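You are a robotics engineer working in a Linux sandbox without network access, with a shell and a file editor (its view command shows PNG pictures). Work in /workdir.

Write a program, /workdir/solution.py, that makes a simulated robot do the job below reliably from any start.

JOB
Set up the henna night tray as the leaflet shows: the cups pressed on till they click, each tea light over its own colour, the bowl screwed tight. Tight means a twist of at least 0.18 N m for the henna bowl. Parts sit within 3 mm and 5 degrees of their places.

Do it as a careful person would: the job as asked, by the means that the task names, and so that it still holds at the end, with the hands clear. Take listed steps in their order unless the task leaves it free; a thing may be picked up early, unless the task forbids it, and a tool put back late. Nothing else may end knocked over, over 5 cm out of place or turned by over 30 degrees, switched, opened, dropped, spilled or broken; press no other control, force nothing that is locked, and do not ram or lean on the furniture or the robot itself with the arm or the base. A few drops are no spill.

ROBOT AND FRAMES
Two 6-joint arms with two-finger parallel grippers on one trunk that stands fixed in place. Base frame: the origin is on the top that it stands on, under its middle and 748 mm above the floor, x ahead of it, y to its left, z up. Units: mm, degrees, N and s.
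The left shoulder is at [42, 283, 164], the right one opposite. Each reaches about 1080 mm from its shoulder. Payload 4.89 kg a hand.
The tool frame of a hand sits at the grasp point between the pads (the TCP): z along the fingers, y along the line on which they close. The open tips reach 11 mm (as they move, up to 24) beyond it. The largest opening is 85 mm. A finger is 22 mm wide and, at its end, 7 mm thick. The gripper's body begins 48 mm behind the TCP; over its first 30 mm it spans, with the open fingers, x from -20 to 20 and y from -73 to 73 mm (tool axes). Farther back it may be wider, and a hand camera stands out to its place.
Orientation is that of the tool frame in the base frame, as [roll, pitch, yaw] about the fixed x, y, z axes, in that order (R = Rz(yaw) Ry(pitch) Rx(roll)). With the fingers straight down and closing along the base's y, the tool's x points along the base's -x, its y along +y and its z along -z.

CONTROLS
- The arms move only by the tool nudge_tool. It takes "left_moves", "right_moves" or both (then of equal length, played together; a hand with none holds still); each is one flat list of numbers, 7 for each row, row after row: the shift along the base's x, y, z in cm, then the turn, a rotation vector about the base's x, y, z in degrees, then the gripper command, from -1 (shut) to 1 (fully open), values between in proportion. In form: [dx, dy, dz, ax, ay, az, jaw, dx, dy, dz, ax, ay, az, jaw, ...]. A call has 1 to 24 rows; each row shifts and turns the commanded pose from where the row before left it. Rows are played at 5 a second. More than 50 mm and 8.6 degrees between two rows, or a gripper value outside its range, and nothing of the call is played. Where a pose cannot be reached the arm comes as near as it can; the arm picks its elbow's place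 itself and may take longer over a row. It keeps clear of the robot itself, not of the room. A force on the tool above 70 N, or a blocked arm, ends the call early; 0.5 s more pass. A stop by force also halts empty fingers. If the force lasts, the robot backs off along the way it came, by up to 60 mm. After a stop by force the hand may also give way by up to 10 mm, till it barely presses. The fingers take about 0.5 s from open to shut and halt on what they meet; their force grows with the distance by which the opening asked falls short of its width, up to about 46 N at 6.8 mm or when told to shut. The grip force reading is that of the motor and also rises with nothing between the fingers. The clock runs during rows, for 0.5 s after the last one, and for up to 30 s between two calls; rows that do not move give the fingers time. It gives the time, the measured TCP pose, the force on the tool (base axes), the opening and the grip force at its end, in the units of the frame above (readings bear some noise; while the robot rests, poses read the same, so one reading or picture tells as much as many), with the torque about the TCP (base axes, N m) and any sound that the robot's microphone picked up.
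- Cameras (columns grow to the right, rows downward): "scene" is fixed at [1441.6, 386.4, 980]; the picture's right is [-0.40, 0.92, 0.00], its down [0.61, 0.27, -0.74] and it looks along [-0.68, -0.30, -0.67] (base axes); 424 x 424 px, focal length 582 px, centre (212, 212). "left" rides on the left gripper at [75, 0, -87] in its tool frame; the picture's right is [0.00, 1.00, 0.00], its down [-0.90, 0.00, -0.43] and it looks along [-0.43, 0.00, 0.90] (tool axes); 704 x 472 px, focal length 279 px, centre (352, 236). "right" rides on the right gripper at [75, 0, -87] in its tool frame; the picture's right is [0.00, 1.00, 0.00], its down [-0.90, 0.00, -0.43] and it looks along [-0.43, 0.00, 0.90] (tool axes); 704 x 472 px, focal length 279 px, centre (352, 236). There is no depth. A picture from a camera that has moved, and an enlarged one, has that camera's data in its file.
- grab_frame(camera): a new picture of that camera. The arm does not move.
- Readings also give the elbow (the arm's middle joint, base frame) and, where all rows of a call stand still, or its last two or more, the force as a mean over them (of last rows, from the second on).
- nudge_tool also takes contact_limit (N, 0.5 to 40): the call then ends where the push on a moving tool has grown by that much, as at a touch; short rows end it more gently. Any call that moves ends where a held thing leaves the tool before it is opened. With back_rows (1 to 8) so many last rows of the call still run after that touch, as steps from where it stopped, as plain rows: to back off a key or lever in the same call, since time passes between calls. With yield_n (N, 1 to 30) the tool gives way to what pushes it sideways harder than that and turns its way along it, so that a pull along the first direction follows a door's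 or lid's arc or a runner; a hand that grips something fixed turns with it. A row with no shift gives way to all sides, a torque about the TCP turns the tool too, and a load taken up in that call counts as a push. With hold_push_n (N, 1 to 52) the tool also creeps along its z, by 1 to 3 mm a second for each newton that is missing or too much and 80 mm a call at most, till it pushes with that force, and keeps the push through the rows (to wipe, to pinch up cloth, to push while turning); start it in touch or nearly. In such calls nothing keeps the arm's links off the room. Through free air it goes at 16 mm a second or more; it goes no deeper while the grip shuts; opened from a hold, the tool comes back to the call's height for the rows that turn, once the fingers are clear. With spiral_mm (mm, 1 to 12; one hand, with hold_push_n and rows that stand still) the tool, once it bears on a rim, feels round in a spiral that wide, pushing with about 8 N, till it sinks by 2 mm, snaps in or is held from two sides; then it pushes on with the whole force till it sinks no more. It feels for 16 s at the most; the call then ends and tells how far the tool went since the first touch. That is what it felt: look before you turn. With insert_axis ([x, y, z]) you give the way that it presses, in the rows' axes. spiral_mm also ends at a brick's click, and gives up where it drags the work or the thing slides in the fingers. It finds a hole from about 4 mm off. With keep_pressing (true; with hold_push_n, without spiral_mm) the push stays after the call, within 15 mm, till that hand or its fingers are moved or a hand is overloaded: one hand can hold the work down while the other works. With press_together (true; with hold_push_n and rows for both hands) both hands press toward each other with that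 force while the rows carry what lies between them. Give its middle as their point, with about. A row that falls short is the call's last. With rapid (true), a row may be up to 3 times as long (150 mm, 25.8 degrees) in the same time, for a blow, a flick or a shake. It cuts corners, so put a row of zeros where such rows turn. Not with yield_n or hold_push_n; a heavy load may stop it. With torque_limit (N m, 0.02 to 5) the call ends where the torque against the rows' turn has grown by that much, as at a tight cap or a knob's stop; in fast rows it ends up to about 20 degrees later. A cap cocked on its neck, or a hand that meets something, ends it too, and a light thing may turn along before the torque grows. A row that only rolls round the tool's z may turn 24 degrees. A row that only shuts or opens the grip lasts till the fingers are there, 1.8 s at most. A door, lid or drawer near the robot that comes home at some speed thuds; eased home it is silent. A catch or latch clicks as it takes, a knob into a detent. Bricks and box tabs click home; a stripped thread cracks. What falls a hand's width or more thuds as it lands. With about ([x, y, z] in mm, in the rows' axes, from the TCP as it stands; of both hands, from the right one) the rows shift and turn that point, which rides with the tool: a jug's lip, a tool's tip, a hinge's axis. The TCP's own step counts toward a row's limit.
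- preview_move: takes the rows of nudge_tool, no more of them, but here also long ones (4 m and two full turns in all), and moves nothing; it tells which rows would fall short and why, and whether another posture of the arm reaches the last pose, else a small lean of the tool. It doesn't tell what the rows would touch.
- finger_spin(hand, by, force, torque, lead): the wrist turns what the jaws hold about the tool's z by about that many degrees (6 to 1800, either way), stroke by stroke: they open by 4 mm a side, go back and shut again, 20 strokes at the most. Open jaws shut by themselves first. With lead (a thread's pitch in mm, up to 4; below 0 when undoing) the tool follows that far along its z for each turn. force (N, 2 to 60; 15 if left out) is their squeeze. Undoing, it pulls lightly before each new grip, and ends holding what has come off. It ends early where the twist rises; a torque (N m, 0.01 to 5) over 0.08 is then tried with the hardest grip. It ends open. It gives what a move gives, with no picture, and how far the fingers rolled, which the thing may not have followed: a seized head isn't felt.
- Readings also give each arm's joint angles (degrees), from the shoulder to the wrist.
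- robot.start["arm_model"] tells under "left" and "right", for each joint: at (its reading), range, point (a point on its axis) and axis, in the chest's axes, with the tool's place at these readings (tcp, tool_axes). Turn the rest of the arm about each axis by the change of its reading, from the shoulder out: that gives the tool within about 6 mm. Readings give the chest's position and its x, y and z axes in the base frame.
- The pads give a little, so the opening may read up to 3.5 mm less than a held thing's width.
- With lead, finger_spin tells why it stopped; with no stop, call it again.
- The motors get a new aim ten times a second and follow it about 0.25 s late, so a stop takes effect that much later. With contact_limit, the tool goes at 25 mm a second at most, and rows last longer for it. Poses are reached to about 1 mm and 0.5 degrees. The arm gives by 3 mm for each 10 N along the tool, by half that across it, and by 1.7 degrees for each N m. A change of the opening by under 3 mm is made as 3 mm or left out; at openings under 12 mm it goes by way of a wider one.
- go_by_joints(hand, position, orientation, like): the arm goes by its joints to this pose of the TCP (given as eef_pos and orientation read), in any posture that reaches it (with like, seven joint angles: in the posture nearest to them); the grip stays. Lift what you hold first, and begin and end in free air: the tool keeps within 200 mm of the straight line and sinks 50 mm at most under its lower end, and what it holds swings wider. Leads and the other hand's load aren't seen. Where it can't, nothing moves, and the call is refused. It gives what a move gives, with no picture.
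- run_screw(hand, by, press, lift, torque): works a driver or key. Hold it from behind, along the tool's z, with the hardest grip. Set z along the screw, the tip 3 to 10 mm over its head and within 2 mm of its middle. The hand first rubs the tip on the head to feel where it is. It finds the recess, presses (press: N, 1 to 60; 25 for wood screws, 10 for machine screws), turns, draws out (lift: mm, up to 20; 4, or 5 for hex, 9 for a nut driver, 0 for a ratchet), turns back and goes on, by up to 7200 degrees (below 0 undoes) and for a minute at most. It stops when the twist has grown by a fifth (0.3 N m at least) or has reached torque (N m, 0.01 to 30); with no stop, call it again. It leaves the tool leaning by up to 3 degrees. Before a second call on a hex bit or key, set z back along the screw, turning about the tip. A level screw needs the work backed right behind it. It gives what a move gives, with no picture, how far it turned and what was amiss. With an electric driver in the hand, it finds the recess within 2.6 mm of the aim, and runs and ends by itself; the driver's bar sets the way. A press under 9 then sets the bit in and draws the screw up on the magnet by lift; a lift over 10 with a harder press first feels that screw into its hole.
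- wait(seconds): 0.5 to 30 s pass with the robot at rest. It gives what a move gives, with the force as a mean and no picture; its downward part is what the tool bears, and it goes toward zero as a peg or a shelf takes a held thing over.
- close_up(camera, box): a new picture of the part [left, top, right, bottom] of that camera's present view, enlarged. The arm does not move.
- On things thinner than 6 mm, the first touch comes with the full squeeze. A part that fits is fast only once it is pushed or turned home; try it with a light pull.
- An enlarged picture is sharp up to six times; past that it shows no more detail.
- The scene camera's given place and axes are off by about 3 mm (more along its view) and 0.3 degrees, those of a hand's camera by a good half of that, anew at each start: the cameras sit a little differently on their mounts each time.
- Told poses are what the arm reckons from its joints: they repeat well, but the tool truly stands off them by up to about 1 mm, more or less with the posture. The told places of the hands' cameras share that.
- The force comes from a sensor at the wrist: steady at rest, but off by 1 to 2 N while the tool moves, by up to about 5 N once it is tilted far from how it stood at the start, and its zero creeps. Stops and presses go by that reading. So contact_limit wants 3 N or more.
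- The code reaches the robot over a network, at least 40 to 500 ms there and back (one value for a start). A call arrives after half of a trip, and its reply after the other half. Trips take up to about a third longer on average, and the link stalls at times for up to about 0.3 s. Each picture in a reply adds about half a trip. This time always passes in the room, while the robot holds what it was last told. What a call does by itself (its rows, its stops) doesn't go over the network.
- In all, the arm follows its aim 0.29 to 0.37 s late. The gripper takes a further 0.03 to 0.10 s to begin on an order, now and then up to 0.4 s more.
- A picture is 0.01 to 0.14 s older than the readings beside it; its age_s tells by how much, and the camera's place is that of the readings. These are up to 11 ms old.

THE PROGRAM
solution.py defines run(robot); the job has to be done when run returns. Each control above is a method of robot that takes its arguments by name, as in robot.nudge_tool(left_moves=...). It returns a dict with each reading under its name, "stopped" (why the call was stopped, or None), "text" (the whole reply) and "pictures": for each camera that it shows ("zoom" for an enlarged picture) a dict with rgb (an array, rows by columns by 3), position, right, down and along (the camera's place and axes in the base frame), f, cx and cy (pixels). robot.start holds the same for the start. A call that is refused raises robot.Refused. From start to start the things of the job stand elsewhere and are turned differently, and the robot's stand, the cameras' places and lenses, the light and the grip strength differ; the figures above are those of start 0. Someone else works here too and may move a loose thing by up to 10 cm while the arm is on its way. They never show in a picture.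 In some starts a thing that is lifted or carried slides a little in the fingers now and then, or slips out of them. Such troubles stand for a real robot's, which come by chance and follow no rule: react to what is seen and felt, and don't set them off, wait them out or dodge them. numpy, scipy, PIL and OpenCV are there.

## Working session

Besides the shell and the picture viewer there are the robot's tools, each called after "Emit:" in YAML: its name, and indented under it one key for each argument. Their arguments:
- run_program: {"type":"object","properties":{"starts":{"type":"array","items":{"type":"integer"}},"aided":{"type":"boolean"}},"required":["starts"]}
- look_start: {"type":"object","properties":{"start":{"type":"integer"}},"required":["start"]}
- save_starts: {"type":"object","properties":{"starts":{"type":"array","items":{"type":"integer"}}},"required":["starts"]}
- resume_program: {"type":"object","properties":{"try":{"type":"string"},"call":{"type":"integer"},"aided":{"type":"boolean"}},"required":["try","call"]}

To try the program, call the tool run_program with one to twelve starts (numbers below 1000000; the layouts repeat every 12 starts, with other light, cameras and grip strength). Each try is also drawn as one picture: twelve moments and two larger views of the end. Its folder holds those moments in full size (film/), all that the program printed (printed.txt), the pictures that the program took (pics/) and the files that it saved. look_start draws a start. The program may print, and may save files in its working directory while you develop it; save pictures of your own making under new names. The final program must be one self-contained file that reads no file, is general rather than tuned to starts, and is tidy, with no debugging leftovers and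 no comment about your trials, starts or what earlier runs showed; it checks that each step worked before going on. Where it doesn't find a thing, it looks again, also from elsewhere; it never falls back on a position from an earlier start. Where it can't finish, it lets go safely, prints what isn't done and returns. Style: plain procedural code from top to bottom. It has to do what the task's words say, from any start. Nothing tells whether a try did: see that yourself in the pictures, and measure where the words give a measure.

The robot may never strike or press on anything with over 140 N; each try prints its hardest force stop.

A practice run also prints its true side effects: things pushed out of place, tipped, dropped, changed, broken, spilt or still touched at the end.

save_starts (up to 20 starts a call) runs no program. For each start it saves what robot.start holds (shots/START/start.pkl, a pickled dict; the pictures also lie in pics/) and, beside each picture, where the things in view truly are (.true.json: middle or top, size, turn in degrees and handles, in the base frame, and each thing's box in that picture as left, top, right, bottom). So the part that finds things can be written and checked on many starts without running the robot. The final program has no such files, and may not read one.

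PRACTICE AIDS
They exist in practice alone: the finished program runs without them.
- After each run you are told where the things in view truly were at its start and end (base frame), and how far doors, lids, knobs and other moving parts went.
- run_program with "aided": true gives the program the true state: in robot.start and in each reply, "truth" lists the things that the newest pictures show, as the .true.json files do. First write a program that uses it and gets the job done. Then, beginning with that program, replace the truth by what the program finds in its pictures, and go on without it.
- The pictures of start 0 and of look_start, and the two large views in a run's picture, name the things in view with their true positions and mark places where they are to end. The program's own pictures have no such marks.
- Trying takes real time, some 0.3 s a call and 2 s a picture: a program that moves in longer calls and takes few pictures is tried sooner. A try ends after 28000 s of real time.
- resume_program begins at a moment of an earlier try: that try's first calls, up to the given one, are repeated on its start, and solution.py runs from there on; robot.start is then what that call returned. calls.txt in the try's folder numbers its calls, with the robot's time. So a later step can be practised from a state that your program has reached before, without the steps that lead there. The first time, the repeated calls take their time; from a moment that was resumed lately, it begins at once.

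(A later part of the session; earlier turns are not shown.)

Emit:
run_program:
  starts: [15]
  aided: true

```text
start 15: the program ran to its end; ended at 87 s after 37 calls; force stops 0; side effects: none; picture: runs/007_start15/film.png
truly, at the start (base frame, mm): henna tray middle [484.0, 24.0, 40.0], turned 90.0 degrees; turned pillar middle [479.0, 399.0, 32.0], turned 88.0 degrees; cone carrier middle [545.0, 281.0, 10.0], turned 118.0 degrees; domed lid middle [583.0, -172.0, 20.0], turned -76.0 degrees; bridal henna cone middle [394.0, 247.0, 61.0], turned 88.0 degrees; tea light middle [535.0, -251.0, 9.0], turned -89.0 degrees; bridal henna cone middle [396.0, 297.0, 61.0], turned 88.0 degrees; tea light middle [603.0, -357.0, 9.0], turned 46.0 degrees; bridal henna cone middle [397.0, 347.0, 61.0], turned 88.0 degrees; tea light middle [592.0, -280.0, 9.0], turned -33.0 degrees; bridal henna cone middle [399.0, 397.0, 61.0], turned 88.0 degrees; tea light middle [459.0, -182.0, 9.0], turned 88.0 degrees; henna bowl middle [604.0, 389.0, 21.0], turned -2.0 degrees; candle cup middle [376.0, -335.0, 13.0], turned -2.0 degrees; candle cup middle [364.0, -259.0, 13.0], turned -120.0 degrees; candle cup middle [341.0, -183.0, 13.0], turned 84.0 degrees
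truly, at the end (base frame, mm): henna tray middle [484.0, 24.0, 40.0], turned 90.0 degrees; turned pillar middle [479.0, 399.0, 32.0], turned 88.0 degrees; cone carrier middle [545.0, 281.0, 10.0], turned 118.0 degrees; domed lid middle [583.0, -172.0, 20.0], turned -76.0 degrees; bridal henna cone middle [394.0, 247.0, 61.0], turned 88.0 degrees; tea light middle [535.0, -251.0, 9.0], turned -89.0 degrees; bridal henna cone middle [396.0, 297.0, 61.0], turned 88.0 degrees; tea light middle [603.0, -357.0, 9.0], turned 46.0 degrees; bridal henna cone middle [397.0, 347.0, 61.0], turned 88.0 degrees; tea light middle [592.0, -280.0, 9.0], turned -33.0 degrees; bridal henna cone middle [399.0, 397.0, 61.0], turned 88.0 degrees; tea light middle [459.0, -182.0, 9.0], turned 88.0 degrees; henna bowl middle [604.0, 389.0, 21.0], turned -2.0 degrees; candle cup middle [376.0, -335.0, 13.0], turned -2.0 degrees; candle cup middle [364.0, -259.0, 13.0], turned -120.0 degrees; candle cup middle [341.0, -183.0, 13.0], turned 84.0 degrees
```

```bash
cd /workdir; d=$(ls -d runs/*|tail -1); echo $d; cut -c1-260 $d/log.txt | grep -v spot_tray; df -h . | tail -1
```

```text
runs/007_start15
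[1 v0 2s r1]    . nudge_ l 7  [465.1, 230.9, 543.3] [-180.0, 0.1, 180.0] F [0.0, -0.2, -0.2] Mz 0.01 w 85.2 0.0 
[2 v0 4s r2]    . nudge_ r 6  [468.2, -217.0, 542.3] [180.0, 0.1, -180.0] F [0.0, 0.5, -0.2] Mz 0.0 w 85.2 0.0 
[5 v3 4s r13] > calibrate_hand (right)
[6 v3 16s r18]    . nudge_ l 11  [156.5, 235.1, 709.0] [-180.0, 0.1, 157.6] F [-0.4, -0.2, -0.1] Mz -0.02 w 85.2 0.0 
[7 v3 21s r21]    . nudge_ r 19  [499.6, 2.7, 160.0] [-179.9, 0.1, 131.1] F [0.1, 0.3, 0.7] Mz 0.01 w 85.2 0.1 
[8 v4 21s r22] = fit_tray (v4, [486.0, 24.0, 0.0] t0.0/0 y-90.0) -> ([485.0, 23.5, -3.6] t0.0/-14 y-90.5, 0.85)
[9 v4 25s r24]    . nudge_ r 13  [516.4, 88.5, 140.6] [-159.6, -8.6, -165.4] F [0.0, 0.4, -0.5] Mz 0.05 w 85.2 0.1 
[10 v5 25s r25] = fit_tray (v5, [485.0, 23.5, -3.6] t0.0/0 y-90.5) -> ([485.2, 23.6, -3.5] t0.0/52 y-90.5, 0.87)
[11 v5 29s r27]    . nudge_ r 14  [483.6, -13.9, 154.3] [177.5, 21.9, -104.3] F [0.6, 0.8, 1.4] Mz 0.0 w 85.2 0.1 
[12 v6 29s r28] = fit_tray (v6, [485.2, 29.6, -3.5] t0.0/0 y-90.5) -> ([484.7, 26.2, -2.8] t0.0/34 y-90.5, 0.89)
[13 v6 33s r30]    . nudge_ r 13  [465.1, 42.1, 157.0] [179.7, 0.2, -38.5] F [0.5, 0.2, 0.2] Mz 0.01 w 85.2 0.1 
[14 v7 33s r31] = fit_tray (v7, [481.7, 23.2, -2.8] t0.0/0 y-90.5) -> ([483.5, 25.2, -3.4] t0.0/148 y-90.5, 0.88)
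[14 v7 33s r31] = calibrate (right, ((v4, [485.0, 23.5, -3.6] t0.0/-14 y-90.5), (v5, [485.2, 23.6, -3.5] t0.0/52 y-90.5), (v6, [484.7, 26.2, -2.8] t0.0/34 y-90.5), (v7, [483.5, 25.2, -3.4] t0.0/148 y-90.5))) -> None
[15 v7 39s r35]    . nudge_ r 24  [161.0, -237.7, 708.1] [179.7, -0.1, -158.9] F [0.1, 0.9, 0.1] Mz 0.01 w 85.2 0.0 
[16 v8 39s r36] = fit_tray (v8, [479.3, 25.3, -1.1] t0.0/0 y-90.5) -> ([480.6, 27.2, 2.3] t0.0/160 y-90.5, 0.90)
[16 v8 39s r36] = calibrate (scene, ((v8, [480.6, 27.2, 2.3] t0.0/160 y-90.5))) -> None
[17 v9 39s r39] > calibrate_hand (left)
[18 v9 48s r43]    . nudge_ l 23  [466.3, 8.1, 158.6] [-179.8, -0.1, 41.9] F [-1.0, -0.4, 1.0] Mz 0.0 w 85.2 0.1 
[19 v10 48s r44] = fit_tray (v10, [481.3, 24.3, -1.1] t0.0/0 y-90.5) -> ([483.3, 25.5, -0.1] t0.0/-10 y-90.4, 0.88)
[20 v10 52s r46]    . nudge_ l 13  [498.5, 63.0, 156.7] [-170.9, 19.9, 108.6] F [-0.7, -0.3, 0.2] Mz 0.07 w 85.2 0.0 
[21 v11 52s r47] = fit_tray (v11, [483.3, 25.5, -0.1] t0.0/0 y-90.4) -> ([482.4, 24.8, -0.5] t0.0/5 y-90.3, 0.88)
[22 v11 56s r49]    . nudge_ l 14  [499.4, -40.3, 146.9] [158.2, -2.2, 167.3] F [0.3, -0.3, 0.7] Mz -0.01 w 85.2 0.0 
[23 v12 56s r50] = fit_tray (v12, [482.4, 21.8, -0.5] t0.0/0 y-90.3) -> ([483.1, 22.7, -1.1] t0.0/93 y-90.3, 0.86)
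[24 v12 60s r52]    . nudge_ l 13  [498.5, 42.5, 158.9] [179.8, -0.1, -128.3] F [-0.3, -1.0, 0.3] Mz -0.01 w 85.2 0.1 
[25 v13 60s r53] = fit_tray (v13, [486.1, 22.7, -1.1] t0.0/0 y-90.3) -> ([484.5, 22.6, -0.5] t0.0/67 y-90.4, 0.86)
[25 v13 60s r53] = calibrate (left, ((v10, [483.3, 25.5, -0.1] t0.0/-10 y-90.4), (v11, [482.4, 24.8, -0.5] t0.0/5 y-90.3), (v12, [483.1, 22.7, -1.1] t0.0/93 y-90.3), (v13, [484.5, 22.6, -0.5] t0.0/67 y-90.4))) -> None
[25 v13 60s r53] mounts {'scene': [-3.78, 2.0, 1.68, -0.05, -0.04, 0.06], 'left': [1.37, 0.07, 1.27, 0.0, 0.0, -0.01], 'right': [0.08, 0.05, -2.63, 0.0, 0.0, 0.0]} [483.9, 24.1, -1.5] t0.0/67 y-90.3 leaflet [292.4, 113.1, -6.5] t0.0/167 y82.9 (([483.4, -260.2,
[25 v13 60s r53] > overlook ([506.17, 318.6, -2.47], 210)
[26 v13 64s r56]    . nudge_ l 11  [505.5, 319.0, 237.5] [-179.9, 0.0, -120.1] F [0.3, -0.6, 0.1] Mz 0.02 w 85.2 0.0 
[28 v14 70s r59]    . nudge_ l 24  [506.1, 318.4, 237.4] [-179.9, 0.1, 60.0] F [-0.6, 0.0, -0.2] Mz 0.0 w 85.2 0.0 
[29 v14 71s r60]    . nudge_ l 1  [506.1, 318.4, 237.4] [-180.0, 0.1, 60.1] F [-0.2, -0.1, -0.1] Mz 0.0 w 85.2 0.1 
[31 v16 71s r61] = overlook ([506.17, 318.6, -2.47], 210) -> (v14, v15, v16)
[31 v16 71s r61] > overlook ([483.42, -260.25, -2.47], 210)
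[32 v16 76s r64]    . nudge_ l 21  [162.5, 238.2, 708.5] [-180.0, 0.1, 159.3] F [0.5, -1.4, 0.5] Mz 0.0 w 85.2 0.1 
[33 v16 81s r67]    . nudge_ r 19  [483.8, -260.5, 237.0] [-179.9, -0.1, -150.1] F [0.4, 0.2, 0.1] Mz 0.02 w 85.2 0.0 
[35 v17 86s r70]    . nudge_ r 23  [484.0, -260.6, 237.3] [-179.8, -0.1, 59.8] F [0.0, 0.2, 0.3] Mz 0.01 w 85.2 0.1 
[37 v19 86s r71] = overlook ([483.42, -260.25, -2.47], 210) -> (v17, v18, v19)
/dev/vda        252G  1.6G   80G   2% /
```

```bash
cd /workdir && ls && wc -l src/* dev/*.py && cat mk py && cat src/10_head.py src/20_shapes.py src/30_geom.py src/40_outline.py
```

```text
dev
mk
mont.py
pics
py
runs
shots
solution.py
src
start0
tr.py
   17 src/10_head.py
   36 src/20_shapes.py
   65 src/30_geom.py
  108 src/40_outline.py
  128 src/50_vision.py
   56 src/60_arm.py
  100 src/62_room.py
  174 src/64_move.py
   60 src/66_look.py
  197 src/70_survey.py
    6 src/90_run.py
   48 dev/base.py
   10 dev/exp_survey.py
   49 dev/hooks.py
   13 dev/pk.py
   28 dev/v0.py
   26 dev/vz.py
 1121 total
#!/bin/bash
cd /workdir; cat src/*.py "$@" > solution.py; python3 -c "import ast;ast.parse(open('solution.py').read())" && python3 -c "import solution" && wc -l solution.py
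#!/bin/bash
cd /workdir; rm -f /tmp/m.png; PYTHONPATH=$PYTHONPATH:/workdir/dev:/workdir OMP_NUM_THREADS=1 exec python3 "$@"
"""Sets up the henna night tray in the leaflet's order: cups, tea lights, pillar, cone
carrier, bowl, lid, cones.

Things are found by laying their known outlines on the edges in the pictures. The painted
pattern of the tray calibrates the cameras. Lengths are in mm and angles in degrees; a pose
is a 4 x 4 matrix, and a part's origin is the middle of its foot, with z along its axis.
"""
import functools
import itertools

import cv2
import numpy as np
from scipy import ndimage
from scipy.optimize import least_squares
from scipy.spatial.distance import cdist
from scipy.spatial.transform import Rotation

JOB = {}                # the robot, its last readings and all that has been found

# ---------------------------------------------------------------- the things

FLOOR = 5.4             # the tray's painted floor, over the table
MAT = 8.0               # the mats' tops, over the table
TRAY_RADIUS, PEG_RING, SOCKET_RING = 136.0, 98.0, 52.0
ROD_TOP = 88.6          # over the tray's floor
CUP_FLOOR = 14.5
LEAFLET_WIDTH, LEAFLET_HEIGHT, LEAFLET_SLOPE = 420.0, 297.0, 60.0
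COUNTS = {"cup": 4, "light": 4, "pillar": 1, "carrier": 1, "bowl": 1, "lid": 1, "cone": 4}

# Half sections (radius, height), from the axis at the foot round to the axis at the top.
CONE_HEAD = [(8.4, 72), (8.6, 74), (8.8, 76.2), (10.7, 93.6), (10.9, 95.8), (11.1, 98),
             (11.8, 106), (10.5, 112), (6.2, 119.5)]
SECTIONS = {
    "cup": [(3.9, 7), (3.9, 0), (16, 0), (16, 2), (10, 5), (12, 8), (23.5, 13), (23.5, 22),
            (24.5, 24), (21, 24), (19.8, 22.5), (19.8, CUP_FLOOR)],
    "light": [(18, 0), (19, 1), (19, 15.5)],
    "pillar": [(7.3, 8), (7.3, 0), (17, 0), (17, 3), (11, 7), (9.5, 14), (9.5, 18), (13, 21),
               (13, 41), (9.5, 44), (9.5, 48), (11, 55), (17, 59), (17, 62), (7.3, 62), (7.3, 54)],
    "carrier": [(14, 0), (14, 17.3), (13.5, 18)],
    "bowl": [(16, 0), (16, 2), (9, 6), (9, 11), (22, 15), (27, 22), (27, 38), (28.5, 40),
             (25.4, 40), (24, 38), (24, 29.3)],
    "lid": [(23.5, 0), (23.5, 5.5), (28.5, 5.5), (28.5, 7.5), (20, 14), (6, 22), (7.5, 23.5),
            (7.5, 32), (1, 38)],
    "cone": [(1.7, 0)] + CONE_HEAD,
    "cone head": [(7.3, 60)] + CONE_HEAD,
    "tray": [(6, 0), (6, ROD_TOP)],
    "leaflet": [(0, 0), (0, 1)],
}
# The corners of each section that show as circles.
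CREASES = {"cup": (1, 2, 6, 8, 9), "light": (1, 2), "pillar": (1, 2, 13, 14), "carrier": (2,),
           "bowl": (0, 5, 7, 8), "lid": (0, 3, 6, 7), "cone": (0, 1, 3, 4, 6, 9),
           "cone head": (1, 3, 4, 6, 9), "tray": (), "leaflet": ()}


# ---------------------------------------------------------------- geometry

UP = np.array([0.0, 0.0, 1.0])


def unit(vectors):
    return vectors / np.maximum(np.linalg.norm(vectors, axis=-1, keepdims=True), 1e-9)


def shift(x=0.0, y=0.0, z=0.0):
    pose = np.eye(4)
    pose[:3, 3] = x, y, z
    return pose


def turn(x=0.0, y=0.0, z=0.0):
    """The pose that turns by this rotation vector."""
    pose = np.eye(4)
    pose[:3, :3] = cv2.Rodrigues(np.radians([x, y, z]))[0]
    return pose


def placed(position, pose):
    """The pose's orientation at another position."""
    pose = pose.copy()
    pose[:3, 3] = position
    return pose


def apply(pose, points):
    return np.asarray(points, float) @ pose[:3, :3].T + pose[:3, 3]


def nudged(pose, step, pivot):
    """The pose shifted by step[:3] and turned about the pivot by step[3:]."""
    return shift(*(pivot + step[:3])) @ turn(*step[3:]) @ shift(*-pivot) @ pose


def difference(start, goal):
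    """The shift and the rotation vector that lead from one pose to another."""
    spin = Rotation.from_matrix(goal[:3, :3] @ start[:3, :3].T).as_rotvec(degrees=True)
    return np.r_[goal[:3, 3] - start[:3, 3], spin]


def bearing(vector):
    return np.degrees(np.arctan2(vector[1], vector[0]))


def heading(angle):
    return turn(z=angle)[:3, 0]


def tilt_of(pose):
    return np.degrees(np.arccos(np.clip(pose[2, 2], -1, 1)))


def wrapped(angle, period=360):
    return (angle + period / 2) % period - period / 2


def apart(a, b):
    """The distance of two points as seen from above."""
    return np.hypot(a[0] - b[0], a[1] - b[1])


# ---------------------------------------------------------------- outlines
# An outline is an array with a row [point, direction] for each piece of edge.

def circle_edge(radius, height, middle=(0, 0), spacing=2.0):
    angles = np.linspace(0, 2 * np.pi, int(2 * np.pi * radius / spacing) + 1, endpoint=False)
    cos, sin, zero = np.cos(angles), np.sin(angles), 0 * angles
    return np.c_[middle[0] + radius * cos, middle[1] + radius * sin, height + zero, -sin, cos, zero]


def line_edge(start, end, spacing=2.0):
    start, end = np.array(start, float), np.array(end, float)
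    count = max(1, round(np.linalg.norm(end - start) / spacing))
    shares = (np.arange(count)[:, None] + 0.5) / count
    return np.c_[start + shares * (end - start), np.tile(unit(end - start), (count, 1))]


def posed(pose, edges):
    return np.c_[apply(pose, edges[:, :3]), edges[:, 3:] @ pose[:3, :3].T]


def all_round(edges, count):
    return np.vstack([posed(turn(z=360 * k / count), np.vstack(edges)) for k in range(count)])


def peg_place(number):
    """Pegs 0 and 2 stand in the pink flowers, 1 and 3 in the green ones."""
    return shift(*PEG_RING * heading(45 + 90 * number))


def painted_edges():
    """The dots and the petals' tips on the tray's floor."""
    def flower(petals, tip, shoulder, half_width, spacing):
        return all_round([line_edge((shoulder, side * half_width, 0), (tip, 0, 0), spacing)[:-1]
                          for side in (-1, 1)], petals)

    dots = [circle_edge(3, 0, 121.6 * heading(7.5 * k), 3) for k in range(-3, 4)]
    big = flower(16, 76.8, 59, 9.5, 4)
    edges = [all_round(dots, 4), big[np.abs(wrapped(bearing(big.T), 90)) < 30]]
    for k in range(4):
        edges.append(posed(peg_place(k), flower(10, 38.4, 29, 7.4, 3)))
        edges.append(posed(shift(*98.6 * heading(90 * k)), flower(6, 15.9, 11.5, 4.9, 2)))
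    edges = np.vstack(edges)
    return edges[np.hypot(edges[:, 0], edges[:, 1]) < 126]


def carrier_edges():
    ring = circle_edge(14.5, 4.5, (SOCKET_RING, 0), 3)
    return all_round([ring[ring[:, 0] > SOCKET_RING - 13], circle_edge(9.5, 3, (SOCKET_RING, 0), 3),
                      line_edge((15, 5, 4), (37, 5, 4), 3), line_edge((15, -5, 4), (37, -5, 4), 3),
                      line_edge((4.4, -3.5, 18), (4.4, 3.5, 18), 1)], 4)


def leaflet_edges(inset=0.0, spacing=6):
    x, low, high = LEAFLET_WIDTH / 2 - inset, inset, LEAFLET_HEIGHT - inset
    corners = [(-x, low, 0), (x, low, 0), (x, high, 0), (-x, high, 0)]
    sides = [line_edge(corners[k - 1], corners[k], spacing) for k in range(4)]
    return posed(turn(x=LEAFLET_SLOPE), np.vstack(sides))


def build_model(kind):
    """The edges that a thing always has, its flanks, and a map of its solid section."""
    section = np.array(SECTIONS[kind], float)
    edges = [circle_edge(*section[k]) for k in CREASES[kind]]
    flanks = np.vstack([line_edge((a[0], 0, a[1]), (b[0], 0, b[1]))
                        for a, b in zip(section, section[1:])])
    if kind in ("tray", "leaflet"):
        edges, flanks = [painted_edges() if kind == "tray" else leaflet_edges()], flanks[:0]
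    if kind == "carrier":
        edges.append(carrier_edges())
    solid = np.zeros((1300, 320), np.uint8)
    corners = np.vstack([(-5, section[0, 1]), section, (-5, section[-1, 1])]) * 10 + (0, 20)
    cv2.fillPoly(solid, [corners.round().astype(np.int32)], 1)
    return {"edges": np.vstack(edges), "flanks": flanks[flanks[:, 5] > 0.1],
            "solid": cv2.erode(solid, np.ones((5, 5), np.uint8)) > 0,
            "radius": section[:, 0].max(), "height": section[:, 1].max()}


MODELS = {kind: build_model(kind) for kind in SECTIONS}


def hidden_by(kind, pose, points, eye):
    """Which of the points the thing at this pose hides from the eye."""
    back = np.linalg.inv(pose)
    points, eye = apply(back, points), apply(back, eye)
    steps = 0.8 + 120 * np.linspace(0, 1, 40)[:, None] ** 2
    rays = points[:, None] + steps * unit(eye - points)[:, None]
    solid = MODELS[kind]["solid"]
    rows = np.clip(rays[..., 2] * 10 + 20.5, 0, solid.shape[0] - 1).astype(int)
    columns = np.minimum(np.hypot(rays[..., 0], rays[..., 1]) * 10 + 0.5, solid.shape[1] - 1)
    return solid[rows, columns.astype(int)].any(axis=1)


def outline(kind, pose, eye):
    """The edges that a thing at this pose shows to the eye."""
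    model = MODELS[kind]
    x, y, z = apply(np.linalg.inv(pose), eye)
    radius, _, height, outward, _, upward = model["flanks"].T
    grazing = (radius + outward / upward * (z - height)) / max(np.hypot(x, y), 1e-6)
    edges = [model["edges"]]
    for side in (-1, 1):
        angle = np.arctan2(y, x) + side * np.arccos(np.clip(grazing, -1, 1))
        cos, sin = np.cos(angle), np.sin(angle)
        edges.append(np.c_[radius * cos, radius * sin, height,
                           outward * cos, outward * sin, upward][np.abs(grazing) < 1])
    edges = posed(pose, np.vstack(edges))
    return edges[~hidden_by(kind, pose, edges[:, :3], eye)]
```

```bash
cd /workdir && cat src/50_vision.py src/60_arm.py src/62_room.py
```

```text
# ---------------------------------------------------------------- pictures

def slopes(rgb):
    """The colour slopes' products (xx, xy, yy) at each pixel, in units of the grain."""
    image = cv2.GaussianBlur(np.sqrt(rgb.astype(np.float32) + 8), (0, 0), 1.0)
    dx, dy = cv2.Scharr(image, -1, 1, 0) / 32, cv2.Scharr(image, -1, 0, 1) / 32
    products = np.dstack([(dx * dx).sum(2), (dx * dy).sum(2), (dy * dy).sum(2)])
    grain = np.percentile(products[..., 0] + products[..., 2], 20)
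    return products / np.float32(np.clip(grain, 0.015 ** 2, 0.04 ** 2))


def edge_strength(products, cos, sin):
    """How strongly the colour changes in this direction, and not across it."""
    xx, xy, yy = np.moveaxis(products, -1, 0)
    along = cos * cos * xx + 2 * cos * sin * xy + sin * sin * yy
    return np.sqrt(np.maximum(along - 5 * (xx + yy - along), 0))


def project(view, points):
    local = (np.asarray(points) - view["eye"][:3, 3]) @ view["eye"][:3, :3]
    return local[..., :2] / np.maximum(local[..., 2:], 1) * view["f"] + view["middle"]


def sample(image, pixels, how=cv2.INTER_LINEAR):
    return cv2.remap(image, np.clip(pixels, -99, 9999).astype(np.float32), None, how)


def in_sight(view, points):
    """Which points are in the picture and not behind the robot."""
    return sample(view["clear"], project(view, points)[None], cv2.INTER_NEAREST)[0] > 0


def screened(view, bodies):
    """The view, less what these convex sets of points cover in it."""
    clear = view["clear"].copy()
    for points in bodies:
        if ((points - view["eye"][:3, 3]) @ view["eye"][:3, 2]).min() > 10:
            cv2.fillConvexPoly(clear, cv2.convexHull(project(view, points).astype(np.int32)), 0)
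    return {**view, "clear": clear}


def overhead(view, middle, half, step):
    """A level grid of points round the middle, their colours, and which are in sight."""
    span = np.arange(-half, half + step / 2, step)
    points = middle + np.dstack([*np.meshgrid(span, span), np.zeros((len(span),) * 2)])
    pixels = project(view, points)
    seen = sample(view["clear"], pixels, cv2.INTER_NEAREST) > 0
    return points, sample(view["rgb"], pixels), seen


def has_colour(rgb, colour):
    red, green, blue = np.moveaxis(rgb + 4.0, -1, 0)
    if colour == "pink":
        return (red > 1.25 * green) & (blue > 0.95 * green) & (blue > 0.25 * red)
    if colour == "green":
        return (green > 1.05 * red) & (green > 1.15 * blue)
    if colour == "red":
        return (red > 2 * green) & (red > 2 * blue)
    if colour == "yellow":
        return (green > 1.9 * blue) & (green > 0.5 * red) & (red > green)
    if colour == "blue":
        return (blue > 0.95 * red) & (blue > 0.95 * green) & (blue > 30)
    return (blue > 0.62 * red) & (blue < 1.05 * red) & (green > blue) & (red > 70)


def match_edges(view, kind, pose, reach):
    """For each piece of the outline, the nearest clear edge of the picture within reach.

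    Gives the points, the directions of search, the distances to the edges (nan where there
    is none), the size of a pixel there, and the share of the outline that is in sight.
    """
    eye = view["eye"][:3, 3]
    edges = outline(kind, pose, eye)
    seen = in_sight(view, edges[:, :3])
    if seen.sum() < 8:
        return np.zeros((0, 3)), np.zeros((0, 3)), np.zeros(0), 1.0, 0.0
    points, ways = edges[seen, :3], edges[seen, 3:]
    normals = unit(np.cross(points - eye, ways))
    pixel = np.median((points - eye) @ view["eye"][:3, 2]) / view["f"]
    reach = max(reach, 2 * pixel)
    offsets = np.linspace(-reach, reach, 2 * min(int(reach / pixel), 40) + 5)
    way = unit(project(view, points + 0.1 * ways) - project(view, points))
    pixels = project(view, points[:, None] + offsets[:, None] * normals[:, None])
    strength = edge_strength(sample(view["slopes"], pixels, cv2.INTER_CUBIC), -way[:, 1:], way[:, :1])
    before, at, after = strength[:, :-2], strength[:, 1:-1], strength[:, 2:]
    merit = ((at > before) & (at >= after) & (at > 4)) * at / (at + 12)
    merit = merit * np.exp(-(offsets[1:-1] / reach) ** 2)
    best = np.arange(len(points)), merit.argmax(axis=1)
    between = (after - before)[best] / (4 * at - 2 * before - 2 * after + 1e-9)[best]
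    gaps = offsets[best[1] + 1] + between * (offsets[1] - offsets[0])
    return points, normals, np.where(merit[best] > 0, gaps, np.nan), pixel, seen.mean()


def weighted_rows(match, pivot, reach):
    """The equations that tie a small move about the pivot to the matched edges."""
    points, normals, gaps, pixel, _ = match
    weights = np.nan_to_num(1 / (1 + (gaps / max(0.4 * reach, 0.8 * pixel)) ** 2)) / (0.3 + pixel)
    rows = np.c_[normals, np.radians(np.cross(points - pivot, normals))]
    return rows * weights[:, None], np.nan_to_num(gaps) * weights


def fit(kind, pose, views, slack, reaches=(3, 2, 1.4, 1, 0.7, 0.5, 0.5)):
    """Moves the pose till its outline lies on the pictures' edges.

    slack tells how far it may be off, along and about the base's axes. Gives the pose and
    its support: the share of the outline that the pictures bear out.
    """
    total, hold = np.zeros(6), np.diag(1 / np.array(slack, float))
    for reach in reaches:
        pivot = apply(pose, (0, 0, 0 if kind == "tray" else 0.8 * MODELS[kind]["height"]))
        rows, gaps = zip(*[weighted_rows(match_edges(view, kind, pose, reach), pivot, reach)
                           for view in views])
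        step = np.linalg.lstsq(np.vstack([*rows, hold]), np.concatenate([*gaps, -hold @ total]),
                               rcond=None)[0]
        pose, total = nudged(pose, step, pivot), total + step
    return pose, support(kind, pose, views)


def support(kind, pose, views):
    borne, sight = 0.0, 0.0
    for view in views:
        _, _, gaps, pixel, share = match_edges(view, kind, pose, 0.8)
        if share:
            borne += share * np.mean(np.abs(gaps) < 0.3 + 0.6 * pixel)
            sight += share
    return borne / max(sight, 0.2 if kind == "tray" else 0.6)


# ---------------------------------------------------------------- the arms
# The left arm is the mirror image of the right one, so all is reckoned for the right.

HANDS = ("left", "right")
OTHER = {"left": "right", "right": "left"}
MIRROR = {"left": np.diag([1.0, -1, 1, 1]), "right": np.eye(4)}
SHOULDER = np.array([60.0, -420.0, 164.1])
UPPER_ARM, FOREARM, WRIST_ASIDE, WRIST_AHEAD, HAND_LENGTH = 425.0, 392.0, 134.0, 100.0, 242.0
JOINT_LIMITS = np.array([(-165, 165), (-90, 107), (12, 162), (-60, 268), (15, 165), (-170, 170)])
HAND_CAMERA = shift(75, 0, -87.3) @ turn(y=-25.46) @ turn(z=90)


def joints_for(hand, pose, leeway=0):
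    """The six joint angles that give this pose with the elbow up, or None."""
    pose = MIRROR[hand] @ pose @ MIRROR[hand]
    axis = pose[:3, 2]
    wrist = pose[:3, 3] - HAND_LENGTH * axis - SHOULDER
    if np.hypot(*wrist[:2]) < WRIST_ASIDE + 10:
        return None
    pan = bearing(wrist) - np.degrees(np.arcsin(WRIST_ASIDE / np.hypot(*wrist[:2])))
    ahead, aside = turn(z=pan)[:3, :2].T
    link = unit(np.cross(axis, aside))
    out, up = (wrist - WRIST_AHEAD * link) @ ahead, wrist[2] - WRIST_AHEAD * link[2]
    bend = (out ** 2 + up ** 2 - UPPER_ARM ** 2 - FOREARM ** 2) / (2 * UPPER_ARM * FOREARM)
    if abs(bend) > 1:
        return None
    elbow = np.arccos(bend)
    lift = np.arctan2(out, up) - np.arctan2(FOREARM * np.sin(elbow), UPPER_ARM + FOREARM * bend)
    pitch = lift + elbow + np.arctan2(link[2], link @ ahead)
    roll = np.arctan2(link @ pose[:3, 1], -link @ pose[:3, 0])
    joints = np.r_[pan, np.degrees([lift, elbow, pitch, np.arccos(axis @ aside), roll])]
    low, high = JOINT_LIMITS.T
    return joints if ((joints > low - leeway) & (joints < high + leeway)).all() else None


def link_frames(hand, joints):
    """The frames at the shoulder, the elbow, the wrist and the TCP."""
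    pan, lift, bend, pitch, lean, roll = joints
    shoulder = shift(*SHOULDER) @ turn(z=pan) @ turn(y=lift)
    elbow = shoulder @ shift(z=UPPER_ARM) @ turn(y=bend)
    wrist = elbow @ shift(z=FOREARM) @ turn(y=-pitch)
    tool = (wrist @ shift(WRIST_AHEAD, WRIST_ASIDE) @ turn(x=90 - lean) @ turn(y=180)
            @ shift(z=HAND_LENGTH) @ turn(z=roll))
    return [MIRROR[hand] @ frame for frame in (shoulder, elbow, wrist, tool @ MIRROR[hand])]


def tip_reach(width):
    """How far the finger tips reach beyond the TCP at this opening."""
    return np.sqrt(57 ** 2 - (width / 2 - 6) ** 2) - 33


def pointing_down(position, yaw):
    """The tool pose with the fingers down and the camera toward this bearing."""
    return shift(*position) @ turn(z=yaw) @ turn(x=180)


# ---------------------------------------------------------------- keeping clear
# The robot is taken as balls, rows [centre, radius]. The things are taken as blocks
# (pose, half length, half width, rounding, half height): boxes with round upright edges.

def balls(start, end, radius):
    """A rod made of overlapping balls."""
    count = int(np.linalg.norm(np.subtract(end, start)) / radius * 1.3) + 2
    return np.c_[np.linspace(start, end, count), np.full(count, radius)]


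def posed_balls(pose, rods):
    return np.c_[apply(pose, rods[:, :3]), rods[:, 3]]


def gap(some, others):
    return (cdist(some[:, :3], others[:, :3]) - some[:, 3:] - others[:, 3]).min()


def block(low, high, rounding, half_length=0.0, half_width=0.0, pose=np.eye(4)):
    return pose @ shift(z=(low + high) / 2), half_length, half_width, rounding, (high - low) / 2


COLUMN = balls(SHOULDER * (1, 1, 0), SHOULDER, 64)
LINKS = [np.vstack([balls((0, 0, 0), (0, 150, 0), 64), balls((0, 138, 0), (0, 138, 400), 50),
                    balls((0, 138, 30), (0, 138, 75), 60)]),
         np.vstack([balls((0, 20, 0), (0, 150, 0), 60), balls((0, 7, 0), (0, 7, 392), 42)]),
         np.vstack([balls((0, -15, 0), (0, 134, 0), 42), balls((-15, 134, 0), (100, 134, 0), 42)])]
MAST = np.vstack([balls((0, 0, 0), (0, 0, 30), 56), balls((15, 0, 65), (-85, 0, 65), 38),
                  balls((-20, 0, 90), (-180, 0, 800), 24)])
BLOCKS = {
    "cup": [block(0, 24, 24.5)],
    "light": [block(0, 16, 19)],
    "pillar": [block(0, 62, 17)],
    "carrier": [block(0, 5, 14.5, SOCKET_RING, 0), block(0, 5, 14.5, 0, SOCKET_RING), block(0, 18, 14)],
    "bowl": [block(0, 11, 16), block(11, 40, 28.5)],
    "lid": [block(0, 12, 28.5), block(12, 20, 20), block(20, 38, 8)],
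    "cone": [block(0, 120, 12)],
    "tray": [block(-FLOOR, 0, TRAY_RADIUS), block(0, ROD_TOP, 6)]
            + [block(0, 11, 0, 4, 26, turn(z=22.5 * k) @ shift(132)) for k in range(16)]
            + [block(0, 8, 4, pose=peg_place(k)) for k in range(4)]
            + [block(0, 8, 10, pose=turn(z=90 * k) @ shift(SOCKET_RING)) for k in range(4)],
}


@functools.lru_cache(maxsize=None)
def gripper_balls(width):
    """The hand with its camera, and the fingers, in the tool's frame."""
    half, tip = width / 2, tip_reach(width)
    finger = np.vstack([balls((-7, half + 3.5, tip - 4), (7, half + 3.5, tip - 4), 4),
                        balls((-5, half + 6, tip - 12), (5, half + 6, tip - 12), 6.5),
                        balls((0, half + 9, tip - 22), (0, half + 9, tip - 32), 11),
                        balls((0, half + 13, tip - 46), (0, half + 15, tip - 58), 17)])
    palm = np.vstack([balls((0, 0, -88), (0, 0, -HAND_LENGTH), 40),
                      balls((0, -32 - 0.4 * half, -63), (0, 32 + 0.4 * half, -63), 24),
                      balls((80, 0, -98), (50, 0, -115), 30)])
    return palm, np.vstack([finger, finger * (1, -1, 1, 1)])


def arm_balls(hand, joints, width):
    """The column, upper arm, forearm, wrist, hand and fingers of an arm."""
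    frames = link_frames(hand, joints)
    links = [COLUMN, *LINKS, *gripper_balls(round(width))]
    return [posed_balls(*link) for link in zip([MIRROR[hand], *frames, frames[3]], links)]


def surroundings(hand, without=None, other_joints=None):
    """All that this arm has to keep clear of, the other arm included."""
    blocks = [block(-100, JOB["table"], 3000), *JOB["fixtures"].values()]
    things = [("tray", JOB["tray"])] + [(part["kind"], part["pose"]) for part in JOB["parts"]
                                        if part is not without and part["state"] != "held"]
    blocks += [(pose @ piece[0], *piece[1:]) for kind, pose in things for piece in BLOCKS[kind]]
    other = OTHER[hand]
    joints = joints_now(other) if other_joints is None else other_joints
    return {"frames": np.linalg.inv([piece[0] for piece in blocks])[:, :3],
            "sizes": np.array([piece[1:] for piece in blocks]).T[..., None],
            "other": np.vstack(arm_balls(other, joints, JOB["jaw"][other]))}


def block_gap(room, rods):
    x, y, z = np.abs(room["frames"] @ np.c_[rods[:, :3], np.ones(len(rods))].T).swapaxes(0, 1)
    half_length, half_width, rounding, half_height = room["sizes"]
    aside = np.hypot(np.maximum(x - half_length, 0), np.maximum(y - half_width, 0)) - rounding
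    return (np.hypot(np.maximum(aside, 0), np.maximum(z - half_height, 0)) - rods[:, 3]).min()


def clearance(room, hand, pose, width, load=None):
    """The room to spare with the tool at this pose; below 0 where it may not go."""
    joints = joints_for(hand, pose)
    if joints is None:
        return -100.0
    column, upper, fore, wrist, palm, fingers = arm_balls(hand, joints, width)
    if load is not None:
        fingers = np.vstack([fingers, posed_balls(pose, load)])
    trunk, arm = np.vstack([column, upper]), np.vstack([upper, fore, wrist, palm])
    whole = np.vstack([arm, fingers])
    return min(gap(wrist, trunk) - 34, gap(palm, trunk) - 30, gap(fingers, trunk) - 20,
               gap(palm, fore) - 10, gap(whole, room["other"]) - 30, gap(whole, MAST) - 8,
               block_gap(room, arm) - 6, block_gap(room, fingers) - 1)
```

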